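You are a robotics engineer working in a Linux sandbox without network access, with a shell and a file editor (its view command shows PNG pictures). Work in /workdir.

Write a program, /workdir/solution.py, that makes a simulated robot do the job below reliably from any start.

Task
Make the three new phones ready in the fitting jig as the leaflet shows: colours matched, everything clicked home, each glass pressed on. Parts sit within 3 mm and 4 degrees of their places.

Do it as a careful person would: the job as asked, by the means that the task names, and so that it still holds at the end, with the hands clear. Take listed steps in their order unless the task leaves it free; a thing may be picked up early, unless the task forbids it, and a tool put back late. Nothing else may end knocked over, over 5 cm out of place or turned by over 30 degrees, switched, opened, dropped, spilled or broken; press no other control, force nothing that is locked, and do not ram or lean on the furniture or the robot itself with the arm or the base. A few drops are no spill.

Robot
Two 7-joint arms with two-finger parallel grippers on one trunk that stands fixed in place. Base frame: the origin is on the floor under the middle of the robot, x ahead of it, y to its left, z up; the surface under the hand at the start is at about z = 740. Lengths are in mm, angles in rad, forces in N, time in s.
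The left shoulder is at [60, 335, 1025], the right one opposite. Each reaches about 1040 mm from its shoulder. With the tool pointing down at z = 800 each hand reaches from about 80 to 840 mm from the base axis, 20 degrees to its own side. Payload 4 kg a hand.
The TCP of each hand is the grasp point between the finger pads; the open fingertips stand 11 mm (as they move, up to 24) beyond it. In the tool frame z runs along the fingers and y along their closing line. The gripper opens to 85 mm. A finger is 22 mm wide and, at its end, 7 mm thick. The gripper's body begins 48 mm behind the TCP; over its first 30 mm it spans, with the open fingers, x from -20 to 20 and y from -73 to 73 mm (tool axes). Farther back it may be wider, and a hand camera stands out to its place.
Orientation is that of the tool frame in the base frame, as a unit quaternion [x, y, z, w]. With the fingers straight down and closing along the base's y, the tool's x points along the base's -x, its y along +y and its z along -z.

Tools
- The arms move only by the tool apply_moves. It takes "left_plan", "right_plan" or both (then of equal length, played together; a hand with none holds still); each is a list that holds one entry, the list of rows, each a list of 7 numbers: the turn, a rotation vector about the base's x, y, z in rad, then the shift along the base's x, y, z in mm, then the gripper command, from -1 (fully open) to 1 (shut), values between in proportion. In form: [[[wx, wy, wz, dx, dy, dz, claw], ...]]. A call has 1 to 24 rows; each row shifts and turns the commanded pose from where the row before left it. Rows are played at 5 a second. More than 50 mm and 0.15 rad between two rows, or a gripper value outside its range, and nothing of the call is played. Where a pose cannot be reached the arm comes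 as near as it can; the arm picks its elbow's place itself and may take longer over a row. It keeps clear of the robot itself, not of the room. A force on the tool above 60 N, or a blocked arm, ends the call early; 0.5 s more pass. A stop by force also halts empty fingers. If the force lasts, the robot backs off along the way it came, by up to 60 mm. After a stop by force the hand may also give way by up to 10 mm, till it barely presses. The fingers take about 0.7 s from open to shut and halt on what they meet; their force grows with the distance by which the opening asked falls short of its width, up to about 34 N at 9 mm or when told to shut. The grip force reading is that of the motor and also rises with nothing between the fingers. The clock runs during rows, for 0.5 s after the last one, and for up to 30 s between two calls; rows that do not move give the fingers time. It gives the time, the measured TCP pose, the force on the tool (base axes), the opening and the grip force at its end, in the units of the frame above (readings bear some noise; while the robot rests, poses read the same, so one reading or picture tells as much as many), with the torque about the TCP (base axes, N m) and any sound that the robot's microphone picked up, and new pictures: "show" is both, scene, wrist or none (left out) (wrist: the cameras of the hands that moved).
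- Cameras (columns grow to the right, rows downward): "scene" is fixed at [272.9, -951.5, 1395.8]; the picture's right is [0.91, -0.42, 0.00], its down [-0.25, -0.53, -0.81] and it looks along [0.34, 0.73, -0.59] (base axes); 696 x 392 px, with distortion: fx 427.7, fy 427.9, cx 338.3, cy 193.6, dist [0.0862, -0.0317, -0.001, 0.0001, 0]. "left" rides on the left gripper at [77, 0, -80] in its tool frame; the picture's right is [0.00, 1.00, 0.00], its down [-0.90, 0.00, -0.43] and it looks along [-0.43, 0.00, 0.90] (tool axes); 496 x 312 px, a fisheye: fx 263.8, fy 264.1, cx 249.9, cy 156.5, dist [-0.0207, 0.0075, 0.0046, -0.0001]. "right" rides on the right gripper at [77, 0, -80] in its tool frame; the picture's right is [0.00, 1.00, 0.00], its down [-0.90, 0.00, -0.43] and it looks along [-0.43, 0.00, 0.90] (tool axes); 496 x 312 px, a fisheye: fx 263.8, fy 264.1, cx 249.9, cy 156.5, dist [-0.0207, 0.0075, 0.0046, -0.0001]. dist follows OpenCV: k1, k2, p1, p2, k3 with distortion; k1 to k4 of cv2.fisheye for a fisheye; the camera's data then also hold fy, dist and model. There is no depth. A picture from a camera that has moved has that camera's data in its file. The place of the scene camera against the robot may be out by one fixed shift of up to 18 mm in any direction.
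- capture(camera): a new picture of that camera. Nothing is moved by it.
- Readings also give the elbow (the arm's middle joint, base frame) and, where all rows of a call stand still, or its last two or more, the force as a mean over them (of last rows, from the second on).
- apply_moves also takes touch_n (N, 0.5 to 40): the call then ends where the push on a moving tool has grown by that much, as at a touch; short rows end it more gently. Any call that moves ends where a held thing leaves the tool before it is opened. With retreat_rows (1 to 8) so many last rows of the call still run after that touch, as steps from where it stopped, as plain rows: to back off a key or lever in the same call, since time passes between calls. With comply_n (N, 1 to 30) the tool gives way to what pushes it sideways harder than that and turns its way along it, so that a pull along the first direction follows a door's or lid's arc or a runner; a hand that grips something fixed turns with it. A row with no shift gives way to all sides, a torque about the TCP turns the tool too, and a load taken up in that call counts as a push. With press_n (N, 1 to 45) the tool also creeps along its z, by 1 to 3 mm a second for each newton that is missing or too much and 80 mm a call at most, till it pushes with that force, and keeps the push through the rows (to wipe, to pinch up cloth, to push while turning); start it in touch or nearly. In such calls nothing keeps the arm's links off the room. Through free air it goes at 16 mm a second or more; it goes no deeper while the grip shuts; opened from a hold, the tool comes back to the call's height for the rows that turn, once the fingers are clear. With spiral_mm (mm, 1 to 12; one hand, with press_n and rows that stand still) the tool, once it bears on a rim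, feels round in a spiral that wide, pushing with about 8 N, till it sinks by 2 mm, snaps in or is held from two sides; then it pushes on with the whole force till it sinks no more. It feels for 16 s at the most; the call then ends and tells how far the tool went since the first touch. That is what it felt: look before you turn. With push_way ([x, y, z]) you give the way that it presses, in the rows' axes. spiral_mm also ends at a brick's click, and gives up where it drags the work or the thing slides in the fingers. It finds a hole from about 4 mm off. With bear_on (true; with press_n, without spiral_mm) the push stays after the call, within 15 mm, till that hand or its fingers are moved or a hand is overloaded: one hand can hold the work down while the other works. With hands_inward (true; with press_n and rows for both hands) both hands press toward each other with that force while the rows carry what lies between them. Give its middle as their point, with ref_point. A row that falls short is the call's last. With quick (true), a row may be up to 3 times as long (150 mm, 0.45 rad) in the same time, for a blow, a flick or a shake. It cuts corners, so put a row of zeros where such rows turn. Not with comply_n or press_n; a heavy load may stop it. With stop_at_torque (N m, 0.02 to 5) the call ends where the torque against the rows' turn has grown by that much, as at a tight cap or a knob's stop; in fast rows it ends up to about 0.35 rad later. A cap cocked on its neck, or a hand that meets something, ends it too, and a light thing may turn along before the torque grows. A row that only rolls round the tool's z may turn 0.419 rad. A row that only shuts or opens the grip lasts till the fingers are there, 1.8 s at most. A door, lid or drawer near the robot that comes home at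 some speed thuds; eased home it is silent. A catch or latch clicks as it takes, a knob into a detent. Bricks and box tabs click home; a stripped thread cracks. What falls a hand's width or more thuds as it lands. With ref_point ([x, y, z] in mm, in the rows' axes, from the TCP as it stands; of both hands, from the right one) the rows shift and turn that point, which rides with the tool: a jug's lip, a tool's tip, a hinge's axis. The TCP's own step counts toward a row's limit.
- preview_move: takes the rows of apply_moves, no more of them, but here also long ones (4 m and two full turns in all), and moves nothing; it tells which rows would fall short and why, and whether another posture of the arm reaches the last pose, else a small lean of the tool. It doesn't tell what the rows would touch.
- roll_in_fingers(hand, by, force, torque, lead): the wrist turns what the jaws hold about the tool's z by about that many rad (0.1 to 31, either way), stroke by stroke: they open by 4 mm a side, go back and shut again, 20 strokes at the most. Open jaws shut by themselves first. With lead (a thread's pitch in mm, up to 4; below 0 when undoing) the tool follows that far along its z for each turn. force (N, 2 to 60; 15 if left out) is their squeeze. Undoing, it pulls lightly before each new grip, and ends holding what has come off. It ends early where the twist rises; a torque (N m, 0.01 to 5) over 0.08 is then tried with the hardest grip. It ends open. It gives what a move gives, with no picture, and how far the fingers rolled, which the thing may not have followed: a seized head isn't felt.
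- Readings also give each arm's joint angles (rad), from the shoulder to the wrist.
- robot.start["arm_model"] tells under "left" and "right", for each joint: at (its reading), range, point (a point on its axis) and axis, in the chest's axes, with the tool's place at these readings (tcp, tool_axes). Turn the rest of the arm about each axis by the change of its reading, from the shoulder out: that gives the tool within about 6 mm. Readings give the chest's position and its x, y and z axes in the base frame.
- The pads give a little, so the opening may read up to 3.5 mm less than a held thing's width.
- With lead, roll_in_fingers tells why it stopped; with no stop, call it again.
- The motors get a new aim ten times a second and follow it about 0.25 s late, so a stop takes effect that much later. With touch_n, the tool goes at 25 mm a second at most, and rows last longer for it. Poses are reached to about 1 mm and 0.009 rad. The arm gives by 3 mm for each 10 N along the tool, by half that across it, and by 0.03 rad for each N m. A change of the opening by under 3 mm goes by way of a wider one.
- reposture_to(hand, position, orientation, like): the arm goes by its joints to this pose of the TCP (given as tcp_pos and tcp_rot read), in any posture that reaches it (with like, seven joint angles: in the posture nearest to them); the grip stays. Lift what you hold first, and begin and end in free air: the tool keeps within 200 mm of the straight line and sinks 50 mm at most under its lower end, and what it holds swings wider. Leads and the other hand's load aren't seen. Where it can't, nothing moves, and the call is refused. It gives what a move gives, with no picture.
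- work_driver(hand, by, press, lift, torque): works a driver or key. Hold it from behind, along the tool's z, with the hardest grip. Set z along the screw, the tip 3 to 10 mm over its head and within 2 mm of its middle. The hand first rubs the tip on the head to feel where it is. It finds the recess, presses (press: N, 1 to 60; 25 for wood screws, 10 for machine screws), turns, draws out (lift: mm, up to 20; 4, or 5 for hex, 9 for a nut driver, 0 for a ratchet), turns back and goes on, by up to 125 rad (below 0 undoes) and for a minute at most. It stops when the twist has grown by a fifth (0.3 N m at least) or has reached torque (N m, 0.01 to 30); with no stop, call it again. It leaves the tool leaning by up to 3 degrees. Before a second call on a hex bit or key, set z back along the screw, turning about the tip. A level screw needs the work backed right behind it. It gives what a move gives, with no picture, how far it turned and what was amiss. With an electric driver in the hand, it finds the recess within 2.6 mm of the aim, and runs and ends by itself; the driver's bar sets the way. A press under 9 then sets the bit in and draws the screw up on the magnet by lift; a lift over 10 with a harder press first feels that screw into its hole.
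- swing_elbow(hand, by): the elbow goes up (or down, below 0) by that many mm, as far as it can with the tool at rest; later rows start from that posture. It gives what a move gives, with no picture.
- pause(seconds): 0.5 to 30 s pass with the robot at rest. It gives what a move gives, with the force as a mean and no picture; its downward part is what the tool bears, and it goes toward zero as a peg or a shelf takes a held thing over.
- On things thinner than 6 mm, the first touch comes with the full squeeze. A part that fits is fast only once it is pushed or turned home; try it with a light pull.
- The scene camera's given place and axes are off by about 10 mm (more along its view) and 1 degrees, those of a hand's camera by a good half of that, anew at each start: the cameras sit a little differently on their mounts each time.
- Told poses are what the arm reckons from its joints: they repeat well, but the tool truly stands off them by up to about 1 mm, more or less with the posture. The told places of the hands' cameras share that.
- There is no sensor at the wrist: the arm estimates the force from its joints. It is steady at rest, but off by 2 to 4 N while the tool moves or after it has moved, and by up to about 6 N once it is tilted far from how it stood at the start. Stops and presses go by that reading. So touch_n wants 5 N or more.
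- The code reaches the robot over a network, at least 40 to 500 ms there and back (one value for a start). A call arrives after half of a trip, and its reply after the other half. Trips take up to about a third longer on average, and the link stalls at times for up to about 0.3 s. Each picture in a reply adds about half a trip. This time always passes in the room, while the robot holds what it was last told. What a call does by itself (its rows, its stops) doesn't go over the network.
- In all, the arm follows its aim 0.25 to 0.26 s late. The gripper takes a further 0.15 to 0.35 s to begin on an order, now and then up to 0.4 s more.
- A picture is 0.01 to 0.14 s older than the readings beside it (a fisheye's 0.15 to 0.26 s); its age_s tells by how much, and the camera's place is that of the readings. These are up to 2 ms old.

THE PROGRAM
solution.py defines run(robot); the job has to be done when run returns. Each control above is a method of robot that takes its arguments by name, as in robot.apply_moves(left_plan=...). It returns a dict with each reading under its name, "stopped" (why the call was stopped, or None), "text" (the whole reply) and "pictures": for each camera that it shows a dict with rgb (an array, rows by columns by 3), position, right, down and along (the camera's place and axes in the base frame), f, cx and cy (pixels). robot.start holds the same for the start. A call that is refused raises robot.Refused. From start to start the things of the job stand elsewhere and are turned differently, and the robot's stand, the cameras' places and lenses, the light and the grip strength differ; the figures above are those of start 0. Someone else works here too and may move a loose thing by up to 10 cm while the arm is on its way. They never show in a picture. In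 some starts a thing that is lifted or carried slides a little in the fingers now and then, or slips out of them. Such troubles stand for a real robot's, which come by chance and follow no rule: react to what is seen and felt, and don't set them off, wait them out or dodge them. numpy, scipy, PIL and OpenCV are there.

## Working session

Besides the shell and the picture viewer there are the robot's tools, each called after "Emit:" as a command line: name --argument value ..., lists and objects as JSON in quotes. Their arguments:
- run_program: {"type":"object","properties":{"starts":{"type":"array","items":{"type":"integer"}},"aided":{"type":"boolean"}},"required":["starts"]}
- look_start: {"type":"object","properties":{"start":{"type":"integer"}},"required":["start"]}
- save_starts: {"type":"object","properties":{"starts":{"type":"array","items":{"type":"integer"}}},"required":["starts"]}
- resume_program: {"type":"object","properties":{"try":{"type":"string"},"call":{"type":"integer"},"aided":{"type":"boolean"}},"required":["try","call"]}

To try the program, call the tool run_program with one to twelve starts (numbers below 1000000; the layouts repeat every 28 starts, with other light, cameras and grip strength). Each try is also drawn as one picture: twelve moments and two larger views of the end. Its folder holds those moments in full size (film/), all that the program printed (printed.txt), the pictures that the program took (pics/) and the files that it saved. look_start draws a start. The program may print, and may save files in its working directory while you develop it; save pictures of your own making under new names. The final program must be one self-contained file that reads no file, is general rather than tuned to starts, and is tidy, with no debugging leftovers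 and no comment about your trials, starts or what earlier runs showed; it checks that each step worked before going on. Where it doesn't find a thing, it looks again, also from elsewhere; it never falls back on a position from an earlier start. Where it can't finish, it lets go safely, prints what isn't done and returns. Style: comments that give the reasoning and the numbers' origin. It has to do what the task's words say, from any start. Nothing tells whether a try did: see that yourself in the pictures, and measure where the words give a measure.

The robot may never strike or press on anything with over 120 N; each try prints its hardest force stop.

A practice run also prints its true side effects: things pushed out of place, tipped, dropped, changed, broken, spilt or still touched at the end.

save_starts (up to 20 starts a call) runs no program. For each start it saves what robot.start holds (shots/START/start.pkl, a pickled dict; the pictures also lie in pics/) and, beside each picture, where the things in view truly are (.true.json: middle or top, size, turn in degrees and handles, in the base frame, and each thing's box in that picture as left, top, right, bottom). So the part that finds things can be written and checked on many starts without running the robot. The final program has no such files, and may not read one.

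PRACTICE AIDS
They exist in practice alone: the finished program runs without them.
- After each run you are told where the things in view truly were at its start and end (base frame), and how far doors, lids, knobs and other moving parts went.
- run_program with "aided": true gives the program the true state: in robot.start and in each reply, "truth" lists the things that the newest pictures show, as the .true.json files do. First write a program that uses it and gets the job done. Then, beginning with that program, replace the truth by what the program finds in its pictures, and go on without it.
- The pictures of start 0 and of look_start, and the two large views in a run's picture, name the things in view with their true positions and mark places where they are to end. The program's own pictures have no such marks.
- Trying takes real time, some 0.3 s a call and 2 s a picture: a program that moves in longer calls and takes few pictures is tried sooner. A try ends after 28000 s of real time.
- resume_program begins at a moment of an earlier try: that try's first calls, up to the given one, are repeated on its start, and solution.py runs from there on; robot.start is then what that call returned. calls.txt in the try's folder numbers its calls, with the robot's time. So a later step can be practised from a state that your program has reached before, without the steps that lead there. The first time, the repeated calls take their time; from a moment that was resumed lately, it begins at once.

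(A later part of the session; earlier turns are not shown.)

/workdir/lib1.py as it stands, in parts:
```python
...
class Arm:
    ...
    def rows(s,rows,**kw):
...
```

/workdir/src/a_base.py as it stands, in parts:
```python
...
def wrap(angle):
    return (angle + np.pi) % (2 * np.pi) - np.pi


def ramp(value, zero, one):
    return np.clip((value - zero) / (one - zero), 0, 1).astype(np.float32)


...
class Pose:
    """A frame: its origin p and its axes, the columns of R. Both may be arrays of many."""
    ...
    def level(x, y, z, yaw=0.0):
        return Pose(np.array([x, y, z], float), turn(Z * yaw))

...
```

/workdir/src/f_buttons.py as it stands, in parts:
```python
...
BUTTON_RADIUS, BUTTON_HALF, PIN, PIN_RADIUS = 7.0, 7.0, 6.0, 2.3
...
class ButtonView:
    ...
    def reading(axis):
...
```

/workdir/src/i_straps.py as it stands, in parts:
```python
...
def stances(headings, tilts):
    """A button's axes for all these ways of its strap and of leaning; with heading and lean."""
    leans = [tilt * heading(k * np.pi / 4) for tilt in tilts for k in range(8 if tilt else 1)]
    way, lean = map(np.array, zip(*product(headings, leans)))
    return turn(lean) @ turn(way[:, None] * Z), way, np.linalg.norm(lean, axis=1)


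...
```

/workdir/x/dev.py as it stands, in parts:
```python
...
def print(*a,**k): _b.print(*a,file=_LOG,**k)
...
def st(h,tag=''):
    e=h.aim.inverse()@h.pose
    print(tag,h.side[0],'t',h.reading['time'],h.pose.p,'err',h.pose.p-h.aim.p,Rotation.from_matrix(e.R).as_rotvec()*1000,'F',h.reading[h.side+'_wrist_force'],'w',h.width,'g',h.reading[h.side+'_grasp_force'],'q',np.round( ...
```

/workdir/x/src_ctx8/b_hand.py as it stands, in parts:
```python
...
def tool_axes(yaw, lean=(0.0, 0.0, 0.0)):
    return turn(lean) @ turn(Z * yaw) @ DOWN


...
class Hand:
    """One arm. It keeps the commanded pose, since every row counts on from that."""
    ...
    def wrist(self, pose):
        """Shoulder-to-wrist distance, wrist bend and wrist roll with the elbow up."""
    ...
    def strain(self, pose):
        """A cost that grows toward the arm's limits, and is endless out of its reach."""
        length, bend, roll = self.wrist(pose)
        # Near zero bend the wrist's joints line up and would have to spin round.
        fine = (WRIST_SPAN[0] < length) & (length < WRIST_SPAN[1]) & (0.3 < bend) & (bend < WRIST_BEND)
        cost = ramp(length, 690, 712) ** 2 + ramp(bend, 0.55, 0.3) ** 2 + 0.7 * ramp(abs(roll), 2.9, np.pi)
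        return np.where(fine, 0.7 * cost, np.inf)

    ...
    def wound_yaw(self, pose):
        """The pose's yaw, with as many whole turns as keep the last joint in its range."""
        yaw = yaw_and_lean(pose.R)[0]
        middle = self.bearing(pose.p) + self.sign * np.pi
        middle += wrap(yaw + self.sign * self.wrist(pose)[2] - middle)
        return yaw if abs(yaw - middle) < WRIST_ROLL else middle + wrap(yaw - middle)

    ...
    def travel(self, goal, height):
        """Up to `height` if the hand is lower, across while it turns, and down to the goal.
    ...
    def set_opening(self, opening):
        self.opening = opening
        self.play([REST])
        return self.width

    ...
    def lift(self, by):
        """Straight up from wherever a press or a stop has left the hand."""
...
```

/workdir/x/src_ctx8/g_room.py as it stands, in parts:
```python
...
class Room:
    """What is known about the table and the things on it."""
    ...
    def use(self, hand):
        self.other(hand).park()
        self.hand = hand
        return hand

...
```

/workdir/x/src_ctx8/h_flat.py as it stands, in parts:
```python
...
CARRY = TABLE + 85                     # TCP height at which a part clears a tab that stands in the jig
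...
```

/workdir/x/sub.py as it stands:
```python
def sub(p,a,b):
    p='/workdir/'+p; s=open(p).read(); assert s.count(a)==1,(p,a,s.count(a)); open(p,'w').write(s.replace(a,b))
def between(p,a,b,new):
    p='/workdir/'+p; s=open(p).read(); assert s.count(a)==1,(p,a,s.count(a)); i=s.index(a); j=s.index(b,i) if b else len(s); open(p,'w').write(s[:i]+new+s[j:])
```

```bash
cd /workdir; cat > /tmp/e5.py <<'EOF'
exec(open('/workdir/x/sub.py').read())
S='src/i_straps.py'
between(S,'''    """The same for the table. It cannot''','''def burden''','''    """The same for the table. It cannot stand on its pin, so it is leant to fall over with its
    top toward the robot, from where it is easiest to stand up. Off its head, it topples below 2.35."""
    axes, way, tilt = stances(wrap(np.arange(24) * np.pi / 12), (0.5, 0.9, 1.25, np.pi / 2, 1.85, 2.1))
    height = BUTTON_HALF * abs(np.cos(tilt)) + np.maximum(PIN * np.cos(tilt), BUTTON_RADIUS * np.sin(tilt))
    cost = 2 + 2 * axes[:, 0, 2] / np.sin(tilt) + 2 * np.maximum(-axes[:, 2, 0], 0) + 4 * ramp(tilt, 1.6, 2.1)
    return Pose(spot + height[:, None] * Z, axes), cost


''')
EOF
python3 /tmp/e5.py; python3 t29.py 026_101_{79,82,99,103,114,122,287,301,320,221,243}
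```

```text
026_101_79 0.44 t176 hole none 0.3s | table r op28 pick 31 put 30 gt 120 cord 0 low 742.1 0.3s   WAS 
026_101_82 0.51 t179 hole none 0.4s | table r op28 pick 31 put 30 gt 120 cord 0 low 742.6 0.4s   WAS 
026_101_99 0.49 t173 hole none 0.3s | table r op21 pick 28 put 37 gt 120 cord 0 low 742.1 0.3s   WAS no plan no plan
026_101_103 0.50 t176 hole none 0.7s | table r op28 pick 27 put 30 gt 120 cord 0 low 742.0 0.9s   WAS 
026_101_114 0.51 t177 hole none 0.8s | table r op28 pick 30 put 30 gt 120 cord 0 low 741.6 0.9s   WAS no plan no plan
026_101_122 0.49 t176 hole none 0.7s | table r op28 pick 26 put 30 gt 120 cord 0 low 742.3 0.9s   WAS no plan no plan
026_101_287 0.46 t175 hole none 0.5s | table r op28 pick 18 put 37 gt 120 cord 1 low 756.1 0.5s   WAS no plan
026_101_301 0.54 t177 hole none 0.7s | table r op28 pick 29 put 30 gt 120 cord 0 low 742.3 0.8s   WAS no plan no plan Setback: the fingers misse
026_101_320 0.55 t175 hole none 0.4s | table l op28 pick 18 put 45 gt 120 cord 1 low 741.3 0.5s   WAS no plan
026_101_221 0.37 t90 hole none 0.1s | table r op28 pick 1 put 1 gt 90 cord 1 low 748.6 0.1s   WAS plan right pick 30 put 51  Setback: the fingers misse
026_101_243 0.45 t88 hole none 0.1s | table r op28 pick 3 put 1 gt 90 cord 2 low 742.5 0.1s   WAS plan right pick 13 put 57  Setback: the fingers met s
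```

```bash
cd /workdir; python3 - <<'EOF'
exec(open('/workdir/x/sub.py').read())
S='src/i_straps.py'
sub(S,'np.pi / 2, 1.85, 2.1))','np.pi / 2, 1.8, 2.05))')
sub(S,'+ 4 * ramp(tilt, 1.6, 2.1)','+ 10 * ramp(tilt, 1.6, 2.1)')
EOF
cat > x/exp_short.py <<'EOF'
def run(robot):
    room=Room(robot); h=room.use(room.hands[1]); h.leaflet=Pose.level(798,-65,740)
    _p=Hand.play
    def play(self,rows,**o):
        for i in range(0,len(rows),24):
            s=_p(self,rows[i:i+24],**o); st(self,'  call'); print('     elbow',self.reading['right_elbow'],[x for x in self.reading['text'].split('\n') if 'allow' in x or 'short' in x or 'reach' in x])
        return s
    Hand.play=play
    for yaw in (30,22,38):
        try:
            h.travel(Pose(np.array([738.5,-168.5,846.4]),tool_axes(0)),CARRY); h.set_opening(26)
            g=Pose(np.array([657.9,-178.7,805]),tool_axes(np.radians(yaw))); print('goal yaw',yaw,h.wound_yaw(g),h.wrist(g),h.strain(g))
            h.travel(g,CARRY); print('ok')
        except Setback as e: print('SETBACK',e); h.lift(30)
EOF
python3 build.py x/dev.py x/exp_short.py
```

```text
(no output)
```

Emit:
run_program --starts '[101]' --aided true

```text
start 101: the program ran to its end; ended at 48 s after 15 calls; force stops 0; side effects: none; picture: runs/027_start101/film.png
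truly, at the start (base frame, mm): compact case middle [519.0, 145.0, 743.0], turned -90.0 degrees; screen glass middle [700.0, -316.0, 757.0], turned -91.0 degrees; compact case middle [505.0, 355.0, 743.0], turned -106.0 degrees; screen glass middle [699.0, -396.0, 757.0], turned -91.0 degrees; compact case middle [474.0, 237.0, 743.0], turned -100.0 degrees; screen glass middle [775.0, -493.0, 756.0], turned -87.0 degrees; compact phone middle [712.0, 323.0, 755.0], turned -90.0 degrees; front bumper middle [406.0, -263.0, 754.0], turned -68.0 degrees; strap button middle [619.0, 130.0, 750.0], turned 179.0 degrees; compact phone middle [712.0, 235.0, 755.0], turned -90.0 degrees; front bumper middle [440.0, -347.0, 754.0], turned -68.0 degrees; strap button middle [553.0, 141.0, 749.0], turned 76.0 degrees; compact phone middle [712.0, 147.0, 755.0], turned -90.0 degrees; front bumper middle [473.0, -430.0, 754.0], turned -68.0 degrees; strap button middle [555.0, 90.0, 755.0], turned 10.0 degrees; strap holder middle [694.0, -65.0, 745.0], turned -90.0 degrees
truly, at the end (base frame, mm): compact case middle [519.0, 145.0, 743.0], turned -90.0 degrees; screen glass middle [700.0, -316.0, 757.0], turned -91.0 degrees; compact case middle [505.0, 355.0, 743.0], turned -106.0 degrees; screen glass middle [699.0, -396.0, 757.0], turned -91.0 degrees; compact case middle [474.0, 237.0, 743.0], turned -100.0 degrees; screen glass middle [775.0, -493.0, 756.0], turned -87.0 degrees; compact phone middle [712.0, 323.0, 755.0], turned -90.0 degrees; front bumper middle [406.0, -263.0, 754.0], turned -68.0 degrees; strap button middle [619.0, 130.0, 750.0], turned 179.0 degrees; compact phone middle [712.0, 235.0, 755.0], turned -90.0 degrees; front bumper middle [440.0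, -347.0, 754.0], turned -68.0 degrees; strap button middle [553.0, 141.0, 749.0], turned 76.0 degrees; compact phone middle [712.0, 147.0, 755.0], turned -90.0 degrees; front bumper middle [473.0, -430.0, 754.0], turned -68.0 degrees; strap button middle [555.0, 90.0, 755.0], turned 10.0 degrees; strap holder middle [694.0, -65.0, 745.0], turned -90.0 degrees
```

```bash
cd /workdir; cut -c1-300 runs/027_start101/log.txt
```

```text
  call r t 4.8 [ 738.2 -168.3  846.8] err [-0.3  0.2  0.4] [ 2. -2.  0.] F [0.0, 0.3, 1.5] w 85.3 g 0.1 q [ 0.1  1.2 -0.5  0.5  0.5  1.5  2.8] yaw 0.00
     elbow [447.9, -286.9, 1181.9] ["right joints allow a turn about the tool's z of: [6.109, -0.349]"]
  call r t 6.5 [ 738.1 -168.4  846.6] err [-0.1 -0.1 -0.2] [0. 0. 0.] F [0.3, 0.6, 1.3] w 25.8 g 0.1 q [ 0.1  1.2 -0.5  0.5  0.5  1.5  2.8] yaw 0.00
     elbow [447.9, -286.9, 1181.9] ["right joints allow a turn about the tool's z of: [6.109, -0.349]"]
goal yaw 30 -5.759586531581288 (array(624.4), np.float64(1.0600649243766003), np.float64(-2.8736868373415616)) 0.0
  call r t 12.0 [ 697.3 -172.7  834.9] err [39.4  6.  29.9] [   -0.7     2.8 -2816.3] F [0.5, -0.6, 0.8] w 25.8 g 0.0 q [ 0.2  1.   0.   0.9 -0.   1.2 -0. ] yaw -5.76
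     elbow [409.1, -248.9, 1245.0] ["right joints allow a turn about the tool's z of: [3.316, -3.491]"]
  call r t 17.4 [ 658.4 -177.8  823.6] err [ 0.5  0.9 18.6] [-8.8  1.8  1.6] F [-0.4, 0.4, 1.4] w 25.5 g 0.0 q [ 0.5  1.   0.6  1.1 -0.5  1.2 -2.5] yaw -5.76
     elbow [370.9, -163.9, 1255.1] ["right joints allow a turn about the tool's z of: [0.698, -6.283]"]
  call r t 18.5 [ 658.  -178.3  803.3] err [ 0.1  0.4 -1.7] [-1.9 -0.5 -0.3] F [0.5, 1.1, 1.6] w 25.8 g 0.0 q [ 0.5  1.   0.6  1.1 -0.5  1.1 -2.5] yaw -5.76
     elbow [375.1, -160.9, 1246.9] ["right joints allow a turn about the tool's z of: [0.698, -6.283]"]
ok
  call r t 24.0 [ 695.5 -173.9  836.1] err [-43.   -5.4 -10.3] [  -3.1    9.2 3061.5] F [0.3, 0.5, 2.7] w 25.5 g 0.1 q [ 0.2  1.   0.   0.9 -0.   1.2 -0.1] yaw 0.00
     elbow [407.9, -249.9, 1248.0] ["right joints allow a turn about the tool's z of: [3.316, -3.491]"]
  call r t 29.5 [ 736.6 -168.6  847.3] err [-1.9 -0.1  0.9] [ -2.    6.  118.1] F [0.2, -0.9, 0.6] w 25.8 g 0.1 q [ 0.1  1.2 -0.5  0.5  0.4  1.5  2.7] yaw 0.00
     elbow [447.7, -285.9, 1182.9] ["right joints allow a turn about the tool's z of: [5.934, -0.349]"]
  call r t 30.5 [ 739.4 -169.3  849.4] err [ 0.9 -0.8  3. ] [-2.  4.  2.] F [1.7, 0.1, 0.2] w 25.8 g 0.1 q [ 0.1  1.2 -0.5  0.5  0.5  1.5  2.8] yaw 0.00
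     elbow [449.1, -286.0, 1180.2] ["right joints allow a turn about the tool's z of: [6.109, -0.349]"]
  call r t 31.4 [ 738.3 -168.6  848.8] err [-1.1  0.7 -0.6] [0. 2. 0.] F [1.4, 1.0, -0.6] w 25.5 g 0.2 q [ 0.1  1.2 -0.5  0.5  0.5  1.5  2.8] yaw -0.00
     elbow [449.1, -286.0, 1180.2] ["right joints allow a turn about the tool's z of: [6.109, -0.349]"]
goal yaw 22 0.3839724354387525 (array(624.4), np.float64(1.0600649243766003), np.float64(-3.0133131775011077)) 0.22982262
  call r t 33.5 [ 656.4 -178.   804.4] err [-1.5  0.7 -0.6] [-0.4  2.  -2.6] F [0.0, 1.0, 0.3] w 25.8 g 0.0 q [ 0.   1.  -0.6  1.1  0.5  1.1  3. ] yaw 0.38
     elbow [419.0, -336.0, 1245.2] ["right joints allow a turn about the tool's z of: [6.283, -0.175]"]
ok
  call r t 35.7 [ 738.9 -168.4  845.9] err [ 0.4  0.1 -0.5] [-4. -2.  0.] F [-0.4, 0.4, 0.8] w 25.5 g 0.0 q [ 0.1  1.2 -0.5  0.5  0.5  1.5  2.8] yaw 0.00
     elbow [447.7, -287.1, 1182.1] ["right joints allow a turn about the tool's z of: [6.109, -0.349]"]
  call r t 36.5 [ 738.6 -168.   846.3] err [-0.3  0.4  0.4] [-0.  0. -2.] F [-0.5, 0.6, 0.9] w 25.8 g 0.1 q [ 0.1  1.2 -0.5  0.5  0.5  1.5  2.8] yaw 0.00
     elbow [447.7, -287.1, 1182.1] ["right joints allow a turn about the tool's z of: [6.109, -0.349]"]
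goal yaw 38 -5.619960191421741 (array(624.4), np.float64(1.0600649243766003), np.float64(-2.734060497182015)) 0.0
  call r t 42.0 [ 695.3 -172.9  834.7] err [37.4  5.8 29.7] [    7.    -11.9 -2614.4] F [1.4, 0.0, 2.2] w 25.8 g 0.2 q [ 0.2  1.   0.   0.9 -0.   1.2 -0.1] yaw -5.62
     elbow [406.8, -249.0, 1248.1] ["right joints allow a turn about the tool's z of: [3.316, -3.491]"]
  call r t 47.5 [ 657.8 -176.9  803.8] err [-0.1  1.8 -1.2] [6.3 0.1 5.2] F [0.0, 0.8, 2.3] w 25.8 g 0.0 q [ 0.5  1.   0.6  1.2 -0.5  1.1 -2.4] yaw -5.62
     elbow [372.9, -160.0, 1248.9] ["right joints allow a turn about the tool's z of: [0.873, -6.283]"]
ok
```

```bash
cd /workdir && ls && wc -l src/*.py && cat build.py && cat x/dev.py && cat x/trace.py
```

```text
build.py
calib0.py
geo.py
lib0.py
lib1.py
mont.py
pics
pr.sh
rot.py
runs
shots
solution.py
src
start0
t1.py
t10.py
t11.py
t12.py
t13.py
t14.py
t15.py
t16.py
t17.py
t18.py
t19.py
t2.py
t20.py
t21.py
t22.py
t23.py
t24.py
t25.py
t26.py
t27.py
t28.py
t29.py
t3.py
t4.py
t5.py
t6.py
t7.py
t8.py
t9.py
t_col.py
t_mask.py
tt.py
v
x
   130 src/a_base.py
   286 src/b_hand.py
   259 src/c_view.py
   124 src/d_jig.py
   303 src/e_parts.py
   193 src/f_buttons.py
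   245 src/g_room.py
   268 src/h_flat.py
   448 src/i_straps.py
   115 src/j_job.py
  2371 total
import sys,glob
src=''.join(open(f).read() for f in sorted(glob.glob('/workdir/src/[a-z]_*.py')))
for extra in sys.argv[1:]: src+='\n\n'+open(extra).read()
open('/workdir/solution.py','w').write(src.rstrip('\n')+'\n')
import pickle, time as _t
np.set_printoptions(precision=1,suppress=True,linewidth=170)
import builtins as _b
_LOG=open('log.txt','w',buffering=1)
def print(*a,**k): _b.print(*a,file=_LOG,**k)
TAG=['']; NSHOT=[0]; TRUTH={}
_look=Hand.look
def _dev_look(self):
    r=self.ear.note(self.robot.capture(camera=self.side)); p=r['pictures'][self.side]
    v=View(p,self); v.truth=r.get('truth'); v.n=NSHOT[0]
    import sys as _s
    f=_s._getframe(1); names=[]
    while f and len(names)<4: names.append(f.f_code.co_name); f=f.f_back
    pickle.dump(dict(pic=p,side=self.side,truth=v.truth,tag=TAG[0],by=names,reading={k:x for k,x in self.reading.items() if k not in('pictures','text','arm_model')},
        mount=self.mount,white=self.white,jig=None if self.jig is None else (self.jig.p,self.jig.R)),open(f'p{NSHOT[0]:03d}.pkl','wb'))
    NSHOT[0]+=1
    return v
Hand.look=_dev_look
_play=Hand.play
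_STD=('time','tcp_pos','tcp_rot','wrist_force','mean force','torque','gripper_width','grasp_force','joint angles','elbow','joints allow','chest ')
NCALL=[0]
def _dev_play(self,rows,**o):
    s=_play(self,rows,**o)
    ex=[x[:200] for x in self.reading['text'].split('\n') if x and not any(k in x.split(':')[0] for k in _STD)]
    ex=[('TOUCH' if 'force on the tool changed' in e and 'touch_n' in o else e) for e in ex]
    if ex: print('      >>',self.side[0],'t',self.reading['time'],self.pose.p,ex)
    return s
Hand.play=_dev_play
def st(h,tag=''):
    e=h.aim.inverse()@h.pose
    print(tag,h.side[0],'t',h.reading['time'],h.pose.p,'err',h.pose.p-h.aim.p,Rotation.from_matrix(e.R).as_rotvec()*1000,'F',h.reading[h.side+'_wrist_force'],'w',h.width,'g',h.reading[h.side+'_grasp_force'],'q',np.round(h.reading[h.side+'_joint angles'],1),'yaw %.2f'%h.yaw)
import functools as _f, traceback as _tb
LAST={'truth':[]}
_l2=Hand.look
def _look2(self):
    v=_l2(self); LAST['truth']=v.truth or []; LAST['n']=v.n; return v
Hand.look=_look2
_N={'phone':'compact phone','bumper':'front bumper','glass':'screen glass'}
def _tr(name,p):
    n=_N.get(name,'strap button' if 'strap' in name else 'compact case')
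    T=[t for t in LAST['truth'] if t['name']==n]
    if not T: return ''
    t=min(T,key=lambda t:np.linalg.norm(np.array(t['centre'])-p))
    return f"| true-est {np.array(t['centre'])-p} yaw {t['yaw']+90:.0f} tilt {t['tilt']}"
def _ps(p): return f"{p.p} y{np.degrees(p.yaw):.1f} t{np.degrees(p.tilt):.1f}"
def _thing(t):
    if isinstance(t,Loose): return f"{t.part.name} {_ps(t.pose)} "+_tr(t.part.name,t.pose.place([7.5*isinstance(t.part,Case),0,t.part.size[2]/2]))
    return f"{t.colour} {_ps(t.pose)} "+_tr('strap',t.pose.place([0,0,-3]))
def _lean(p): return int(np.degrees(angle_between(p.R[:,2],-Z)))
def _wrap(name,after=None,before=None):
    f=globals()[name]
    @_f.wraps(f)
    def g(*a,**k):
        if before: print(before(*a,**k))
        r=f(*a,**k)
        if after:
            s=after(r,*a,**k)
            if s: print('  ',s)
        return r
    globals()[name]=g
_wrap('fit_part',before=lambda room,part,c:f"== {part.name} -> {c} t={room.hand.reading['time']} pic {NSHOT[0]}")
_wrap('park_strap',before=lambda room,c:f"== park {c} t={room.hand.reading['time']} pic {NSHOT[0]}")
_wrap('pin_strap',before=lambda room,c:f"== pin {c} t={room.hand.reading['time']} pic {NSHOT[0]}")
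_wrap('find_again',lambda r,room,t,v:f"p{v.n} find {r} {_thing(t)}")
_wrap('look_aside',lambda r,t,v:f"stereo {_thing(t)}")
_wrap('steady_leaflet',lambda r,h,y:f"steady {h.side} {h.pose.p} F {h.reading[h.side+'_wrist_force']}")
_wrap('take_part',lambda h,room,t,g:h and f"took {h.hand.side} w{h.hand.width} pitch {_lean(h.grip)} tool yaw {np.degrees(h.hand.yaw):.0f} {_thing(t)}")
_wrap('find_button',lambda r,V,c,near,*a:f"p{V[0].n} button score {r[1]:.2f} near {near[:2]} "+('' if r[0] is None else _ps(r[0])+_tr('strap',r[0].place([0,0,-3]))))
_wrap('plan_button',lambda r,room,c,g:'no plan' if r is None else f"plan {r[0].hand.side} pick {_lean(r[0].tool)} put {_lean(r[1]@r[0].grip)} goal {_ps(r[1])}")
_wrap('plan_cord',lambda h,room,s:'no cord plan' if h is None else f"cord plan {h.hand.side} {_ps(h.tool)}")
_wrap('take_button',lambda r,room,h:f"took w{h.hand.width}")
_wrap('lower_part',lambda tool,h,goal:f"touch err {h.hand.pose.p-tool.p} rot {Rotation.from_matrix(h.hand.pose.R@tool.R.T).as_rotvec()*1000} F {h.hand.reading[h.hand.side+'_wrist_force']}")
_wrap('let_go',before=lambda h:f"   release {_ps(h.hand.pose@h.grip.inverse())} F {h.hand.reading[h.hand.side+'_wrist_force']} w{h.hand.width}->{h.opening} joints {h.hand.ear.joints}")
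_wrap('misfit',lambda r,t,g,v:f"p{v.n} misfit {r:.1f} goal {_ps(g)} {_thing(t)}")
_wrap('push_on',lambda r,room,p,o,f,**k:f"pushed {p(room.hand)} joints {room.ear.joints}")
_wrap('find_hole',lambda r,room,h,g,hops:f"hole at {h.hand.pose.p-(g@h.grip).p}")
_press=Hand.press
def _press2(self,f,rows=5,**o):
    p=self.pose.p; _press(self,f,rows,**o); print('      press',f,o,'moved',self.pose.p-p,'F',self.reading[self.side+'_wrist_force'])
Hand.press=_press2
_ih=Part.in_hand
def _in_hand(self,e,v):
    p=_ih(self,e,v)
    if p is None: print(f'   p{v.n} in hand None')
    else:
        d=e.inverse()@p; print(f'   p{v.n} in hand',d.p,Rotation.from_matrix(d.R).as_rotvec()*1000,_tr(self.name,p.place([7.5*isinstance(self,Case),0,self.size[2]/2])))
    return p
Part.in_hand=_in_hand
_persist=persist
def persist(room,tries,step,*a):
    def guarded(*b):
        try: return step(*b)
        except (Setback,room.hand.robot.Refused): raise
        except Exception: print('CRASH',_tb.format_exc()); raise Setback('crash')
    return _persist(room,tries,guarded,*a)
_run=run
_T0=_t.time()
def run(robot):
    try: _run(robot)
    except BaseException: print(_tb.format_exc()); raise
    print('END t',robot.pause(seconds=0.5)['time'],'pics',NSHOT[0],'wall',int(_t.time()-_T0),'cpu',int(_t.process_time()))
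```

```bash
cd /workdir && cat src/a_base.py src/b_hand.py
```

```text
"""Make three phones ready in the fitting jig, in the order of the leaflet.

The leaflet's steps: cases into the bays of their colour (eyelet away from the
robot), phones into the cases, bumpers onto the phones, glasses into the bumpers,
and each strap's button into the eyelet of the case of its colour.

Everything is found with the hand cameras, whose mounts are first calibrated on
the jig. Each part is looked at right before it is gripped, again in the fingers
before it is set down, and once more after it has been let go.

Lengths are in mm, angles in rad, forces in N. Sizes of things were measured in
close pictures and by touch; those of the robot come from its description.
"""
import re
from dataclasses import dataclass, replace
from functools import cache, cached_property
from itertools import permutations, product

import cv2
import numpy as np
from scipy.spatial.transform import Rotation

TABLE = 740.0
X, Y, Z = np.eye(3)


class Setback(Exception):
    """A step did not work out; the caller looks again and tries anew."""


# ---------------------------------------------------------------- geometry

def unit(v):
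    return v / np.maximum(np.linalg.norm(v, axis=-1, keepdims=True), 1e-9)


def turn(vector):
    return Rotation.from_rotvec(vector).as_matrix()


def wrap(angle):
    return (angle + np.pi) % (2 * np.pi) - np.pi


def ramp(value, zero, one):
    return np.clip((value - zero) / (one - zero), 0, 1).astype(np.float32)


def heading(angle):
    return np.array([np.cos(angle), np.sin(angle), 0.0])


def swing(a, b):
    """The shortest rotation vector that takes direction a to direction b."""
    return unit(np.cross(a, b)) * angle_between(a, b)


def angle_between(a, b):
    return float(np.arctan2(np.linalg.norm(np.cross(a, b)), a @ b))


def flat_distance(a, b):
    return np.linalg.norm((np.asarray(a) - b)[..., :2], axis=-1)


@dataclass
class Pose:
    """A frame: its origin p and its axes, the columns of R. Both may be arrays of many."""
    p: np.ndarray
    R: np.ndarray

    @staticmethod
    def level(x, y, z, yaw=0.0):
        return Pose(np.array([x, y, z], float), turn(Z * yaw))

    def __matmul__(self, other):
        return Pose((self.R @ other.p[..., None])[..., 0] + self.p, self.R @ other.R)

    def __getitem__(self, index):
        return Pose(self.p[index], self.R[index])

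    def place(self, points):
        return np.asarray(points, float) @ self.R.T + self.p

    def local(self, points):
        return (np.asarray(points, float) - self.p) @ self.R

    def inverse(self):
        return Pose(-self.p @ self.R, self.R.T)

    def shifted(self, by):
        return Pose(self.p + by, self.R)

    def raised(self, by):
        return self.shifted(Z * by)

    def varied(self, six):
        """Shifted (mm) and turned (mrad) along its own axes."""
        return self @ Pose(np.asarray(six[:3], float), turn(np.asarray(six[3:6]) / 1000))

    def reversed(self):
        return Pose(self.p, self.R @ turn(Z * np.pi))

    @property
    def yaw(self):
        return float(np.arctan2(self.R[1, 0], self.R[0, 0]))

    @property
    def tilt(self):
        return angle_between(Z, self.R[:, 2])


def rounded_outline(length, width, radius, step):
    """Points about `step` apart round a rounded rectangle, and their outward normals."""
    a, b = length / 2 - radius, width / 2 - radius
    points, normals = [], []
    for k, corner in enumerate([(a, b), (-a, b), (-a, -b), (a, -b)]):
        corner = np.array([*corner, 0.0])
        count = max(1, round(radius * np.pi / 2 / step))
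        for t in (np.arange(count) + 0.5) / count:
            normals.append(heading((k + t) * np.pi / 2))
            points.append(corner + radius * normals[-1])
        side = 2 * (b if k % 2 else a)
        count = round(side / step)
        for t in (np.arange(count) + 0.5) / max(count, 1):
            normals.append(heading((k + 1) * np.pi / 2))
            points.append(corner + radius * normals[-1] + t * side * heading((k + 2) * np.pi / 2))
    return np.array(points), np.array(normals)


# ---------------------------------------------------------------- the hands

DOWN = np.diag([-1.0, 1.0, -1.0])      # fingers down, closing along y, camera toward the robot
CAMERA_IN_TOOL = np.array([77.0, 0.0, -80.0])
OPEN = 85.0
REST = np.zeros(6)                     # a row that stands still
FINGER_HALF = 11.0
# Link lengths, from the joint axes in the arm's model. Stretched, the first two make 735;
# the arm stops a little before that, and its force estimate needs a bent elbow.
UPPER_ARM, FOREARM, WRIST_TO_TCP = 421.0, 314.5, 309.5
WRIST_SPAN = (300.0, 712.0)
WRIST_BEND = 1.95                      # the sixth joint ends at 2.04
LEAFLET_HALF, LEAFLET_LEAN = 210.0, 0.54    # half its width; how far it leans back per mm up
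WRIST_ROLL = 3.35                      # the last joint ends at 3.05; the elbow's swing adds to it


def tip_reach(opening):
    """How far the fingertips stand beyond the TCP; they swing out as they shut."""
    return float(np.interp(opening, [0, 14, 28, 40, 50, 62, 75, 85],
                           [23.9, 24.2, 23.6, 22.4, 20.8, 18.2, 14.6, 11.0]))


@cache
def hand_hull(opening):
    """Points round the fingers, the gripper's body, the wrist and the camera, in the tool frame."""
    inner, tip = opening / 2, tip_reach(opening)
    corners = [(x, y, z) for x in np.linspace(-FINGER_HALF, FINGER_HALF, 7)
               for y, z in ((inner, tip), (inner + 3.5, tip), (inner + 7, tip), (inner + 14, tip - 12))]
    corners += [(x * end, y, z) for end in (1, -1)
                for x, y, z in ((18, inner + 32, tip - 45), (20, 73, -48), (40, 73, -80), (48, 48, -130), (50, 50, -220))]
    corners += [(98, 25, -65), (65, 25, -60)]
    return np.array([(x, y * side, z) for x, y, z in corners for side in (1, -1)], float)


@cache
def hand_sweep(opening, width):
    """The same for all the room that the fingers take up as they shut."""
    return np.concatenate([hand_hull(opening), hand_hull(width)])


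def tool_axes(yaw, lean=(0.0, 0.0, 0.0)):
    return turn(lean) @ turn(Z * yaw) @ DOWN


def yaw_and_lean(axes):
    """The inverse of tool_axes."""
    lean = swing(-Z, axes[:, 2])
    upright = turn(-lean) @ axes @ DOWN
    return float(np.arctan2(upright[1, 0], upright[0, 0])), lean


class Ear:
    """Notes the joints that are made: a part snaps as it goes home, and pops if it comes off."""

    def __init__(self):
        self.sounds = []

    def note(self, reply):
        heard = "".join(line for line in reply["text"].splitlines() if line.startswith("heard"))
        self.sounds += re.findall("snap|pop", heard)
        return reply

    @property
    def joints(self):
        return self.sounds.count("snap") - self.sounds.count("pop")


class Hand:
    """One arm. It keeps the commanded pose, since every row counts on from that."""

    def __init__(self, robot, side, ear):
        self.robot, self.side, self.ear = robot, side, ear
        self.sign = 1 if side == "left" else -1
        self.shoulder = np.array([60.0, 335.0 * self.sign, 1025.0])
        self.reading = robot.start
        self.mount = np.zeros(6)       # the camera's offset from its told place, mm and mrad
        self.white = None              # the table's colour as this camera shows it
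        self.leaflet = None            # the middle of the leaflet's foot, once that is known
        self.jig = None                # the jig as this arm reckons it; its own errors cancel
        self.opening = OPEN
        self.load = None               # what the fingers hold
        self.resync()

    # -- readings

    @property
    def pose(self):
        return Pose(np.array(self.reading[f"{self.side}_tcp_pos"], float),
                    Rotation.from_quat(self.reading[f"{self.side}_tcp_rot"]).as_matrix())

    @property
    def width(self):
        return float(self.reading[f"{self.side}_gripper_width"])

    def resync(self):
        """Take the measured pose for the commanded one; true in free air only."""
        self.aim = self.pose
        last_joint = self.reading[f"{self.side}_joint angles"][6]
        rough = self.bearing(self.aim.p) + self.sign * (np.pi - last_joint)
        self.yaw = rough + wrap(yaw_and_lean(self.aim.R)[0] - rough)    # whole turns included

    def look(self):
        return View(self.ear.note(self.robot.capture(camera=self.side))["pictures"][self.side], self)

    # -- what the arm can reach

    def bearing(self, point):
        return float(np.arctan2(*(point - self.shoulder)[1::-1]))

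    def wrist(self, pose):
        """Shoulder-to-wrist distance, wrist bend and wrist roll with the elbow up."""
        axis = pose.R[..., 2]
        span = pose.p - WRIST_TO_TCP * axis - self.shoulder
        length = np.linalg.norm(span, axis=-1, keepdims=True)
        along = (UPPER_ARM ** 2 - FOREARM ** 2 + length ** 2) / (2 * length)
        up = unit(Z - span * span[..., 2:] / length ** 2)
        forearm = unit(span - span / length * along - up * np.sqrt(np.maximum(UPPER_ARM ** 2 - along ** 2, 0)))
        hinge = (np.cross(forearm, axis)[..., None, :] @ pose.R)[..., 0, :]
        bend = np.arccos(np.clip((forearm * axis).sum(-1), -1, 1))
        return length[..., 0], bend, np.arctan2(-self.sign * hinge[..., 0], -hinge[..., 1])

    def strain(self, pose):
        """A cost that grows toward the arm's limits, and is endless out of its reach."""
        length, bend, roll = self.wrist(pose)
        # Near zero bend the wrist's joints line up and would have to spin round.
        fine = (WRIST_SPAN[0] < length) & (length < WRIST_SPAN[1]) & (0.3 < bend) & (bend < WRIST_BEND)
        cost = ramp(length, 690, 712) ** 2 + ramp(bend, 0.55, 0.3) ** 2 + 0.7 * ramp(abs(roll), 2.9, np.pi)
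        return np.where(fine, 0.7 * cost, np.inf)

    def leaflet_gap(self, pose, opening):
        """The room left between the hand and the leaflet."""
        if self.leaflet is None:
            return np.inf
        x, y, z = self.leaflet.local(pose.place(hand_hull(opening))).T
        return np.maximum((LEAFLET_LEAN * z - x) / np.hypot(1, LEAFLET_LEAN), abs(y) - LEAFLET_HALF).min()

    def drawn_in(self, pose):
        """The pose, moved toward the shoulder till it is in reach and off the leaflet."""
        inward = -heading(self.bearing(pose.p))
        while ((self.wrist(pose)[0] > WRIST_SPAN[1] - 1 or self.leaflet_gap(pose, self.opening) < 10)
               and flat_distance(pose.p, self.shoulder) > 300):
            pose = pose.shifted(3 * inward)
        return pose

    def leaning_out(self, pose):
        """The pose, leaning about the TCP as far as it takes to reach it."""
        about = np.cross(heading(self.bearing(pose.p)), Z)
        for _ in range(10):
            if self.wrist(pose)[0] > WRIST_SPAN[1] - 1:
                pose = Pose(pose.p, turn(0.03 * about) @ pose.R)
        return self.drawn_in(pose)

    def wound_yaw(self, pose):
        """The pose's yaw, with as many whole turns as keep the last joint in its range."""
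        yaw = yaw_and_lean(pose.R)[0]
        middle = self.bearing(pose.p) + self.sign * np.pi
        middle += wrap(yaw + self.sign * self.wrist(pose)[2] - middle)
        return yaw if abs(yaw - middle) < WRIST_ROLL else middle + wrap(yaw - middle)

    def easy_yaw(self, point):
        """The yaw nearest to zero that leaves the last joint short of its end."""
        return self.sign * max(0.0, self.sign * self.bearing(point) + 0.15)

    # -- moves

    def play(self, rows, **options):
        """Play rows of (turn, shift) with the present opening, 24 to a call."""
        claw = 1 - 2 * self.opening / OPEN
        for first in range(0, len(rows), 24):
            plan = [[*map(float, row), claw] for row in rows[first:first + 24]]
            self.reading = self.ear.note(self.robot.apply_moves(**{f"{self.side}_plan": [plan]}, **options))
            if self.reading["stopped"]:
                break
        return self.reading["stopped"]

    def way_to(self, goal, step, yaw=None):
        """Poses from the commanded one to goal, and the last one's yaw; yaw and lean change evenly."""
        near = self.yaw if yaw is None else yaw
        yaw = near + wrap(yaw_and_lean(goal.R)[0] - near)
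        lean_from, lean_to = yaw_and_lean(self.aim.R)[1], yaw_and_lean(goal.R)[1]
        turning = np.hypot(yaw - self.yaw, np.linalg.norm(lean_to - lean_from))
        count = int(np.ceil(max(np.linalg.norm(goal.p - self.aim.p) / step, turning / 0.125, 1)))
        return [Pose(self.aim.p + t * (goal.p - self.aim.p),
                     tool_axes(self.yaw + t * (yaw - self.yaw), lean_from + t * (lean_to - lean_from)))
                for t in np.arange(1, count + 1) / count], yaw

    def rows_to(self, goal, step, yaw=None):
        poses, self.yaw = self.way_to(goal, step, yaw)
        rows = [[*Rotation.from_matrix(after.R @ before.R.T).as_rotvec(), *(after.p - before.p)]
                for before, after in zip([self.aim] + poses, poses)]
        self.aim = goal
        return rows

    def glide(self, rows):
        """Play rows through free air, and check that the hand got there."""
        stopped = self.play(rows)
        miss = self.aim.inverse() @ self.pose
        self.resync()
        if stopped or np.linalg.norm(miss.p) > 5 or Rotation.from_matrix(miss.R).magnitude() > 0.04:
            raise Setback(f"the {self.side} hand fell short of its goal ({stopped})")

    def move(self, goal, step=45.0):
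        """A short straight move."""
        self.glide(self.rows_to(goal, step) + [REST])

    def home_in(self, goal):
        """The same, and then once more to take up the 1 mm or so that the arm lags by."""
        self.move(goal, 20.0)
        self.move(goal)

    def travel(self, goal, height):
        """Up to `height` if the hand is lower, across while it turns, and down to the goal.

        The arm follows 0.25 s late, so it rests for a row at each corner.
        """
        rows, yaw = [], self.wound_yaw(goal)
        if self.aim.p[2] < height - 5:
            rows += self.rows_to(self.drawn_in(self.aim.raised(height - self.aim.p[2])), 30) + [REST]
        above = self.drawn_in(goal.raised(height - goal.p[2])) if goal.p[2] < height - 5 else goal
        if min(self.leaflet_gap(pose, self.opening) for pose in self.way_to(above, 20, yaw)[0]) < 5:
            # Turning, the camera sweeps a circle of 100 mm; that is done well before the leaflet.
            for pose, its_yaw in ((self.aim, None), (above, yaw)):
                rows += self.rows_to(pose.shifted(X * min(self.leaflet.p[0] - 120 - pose.p[0], 0)), 45, its_yaw) + [REST]
        rows += self.rows_to(above, 45, yaw) + [REST]
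        if above is not goal:
            rows += self.rows_to(goal, 30) + [REST]
        self.glide(rows)

    def set_opening(self, opening):
        self.opening = opening
        self.play([REST])
        return self.width

    def descend(self, goal, touch=6.0, step=1.5):
        """Creep to goal till something is touched. Gives how much of the way was left."""
        way = unit(goal.p - self.aim.p)
        if self.play(self.rows_to(goal, step), touch_n=touch):
            self.aim = goal.shifted(way * ((self.pose.p - goal.p) @ way))
        return float((goal.p - self.pose.p) @ way)

    def press(self, force, rows=5, **options):
        """Push down, then take the push off, lest the fingers jump as they open. Lift next.

        Pressing straight down, the arm also pushes outward with a third of the force, so it is
        aimed inward by as much. It gives by 0.6 mm a newton.
        """
        way = unit(-Z - heading(self.bearing(self.pose.p)) / 3)
        self.play([REST] * rows, press_n=force, push_way=way.tolist(), **options)
        push = self.reading[f"{self.side}_wrist_force"][2]
        if push > 6:
            self.play([[0, 0, 0, *(-0.6 * (push - 3) * way / 3)]] * 3 + [REST])

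    def lift(self, by):
        """Straight up from wherever a press or a stop has left the hand."""
        count = int(np.ceil(by / 15))
        rows = [[0, 0, 0, 0, 0, by / count]] * count + [REST]
        stopped = self.play(rows)
        if stopped and self.load is None:      # what both fingertips have pushed on counts as held
            stopped = self.play(rows)
        self.resync()
        if stopped:
            raise Setback(f"the {self.side} hand was stopped as it rose ({stopped})")

    def park(self):
        """Out to its own side, clear of the other arm's work."""
        spot = np.array([360.0, 520.0 * self.sign, 1000.0])
        if np.linalg.norm(self.aim.p - spot) > 10:
            self.travel(Pose(spot, tool_axes(self.easy_yaw(spot))), 900.0)

    def view_pose(self, target, height, back=0.3, aside=0.0, yaw=None):
        """A pose with the camera `height` over target, and back * height short of it.

        With the fingers straight down the camera looks 0.44 rad ahead, and what lies
        between -0.15 and 0.6 rad is clear of the fingers. For far things the tool leans.
        """
        yaw = self.easy_yaw(target) if yaw is None else yaw
        outward = heading(self.bearing(target))
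        for lean in (0.0, 0.08, 0.16, 0.24):
            camera = target + height * (Z - back * heading(yaw) + aside * heading(yaw + np.pi / 2) - lean * outward)
            axes = tool_axes(yaw, lean * np.cross(outward, Z))
            pose = Pose(camera - axes @ CAMERA_IN_TOOL, axes)
            if self.strain(pose) < np.inf:
                break
        return self.drawn_in(pose)
```

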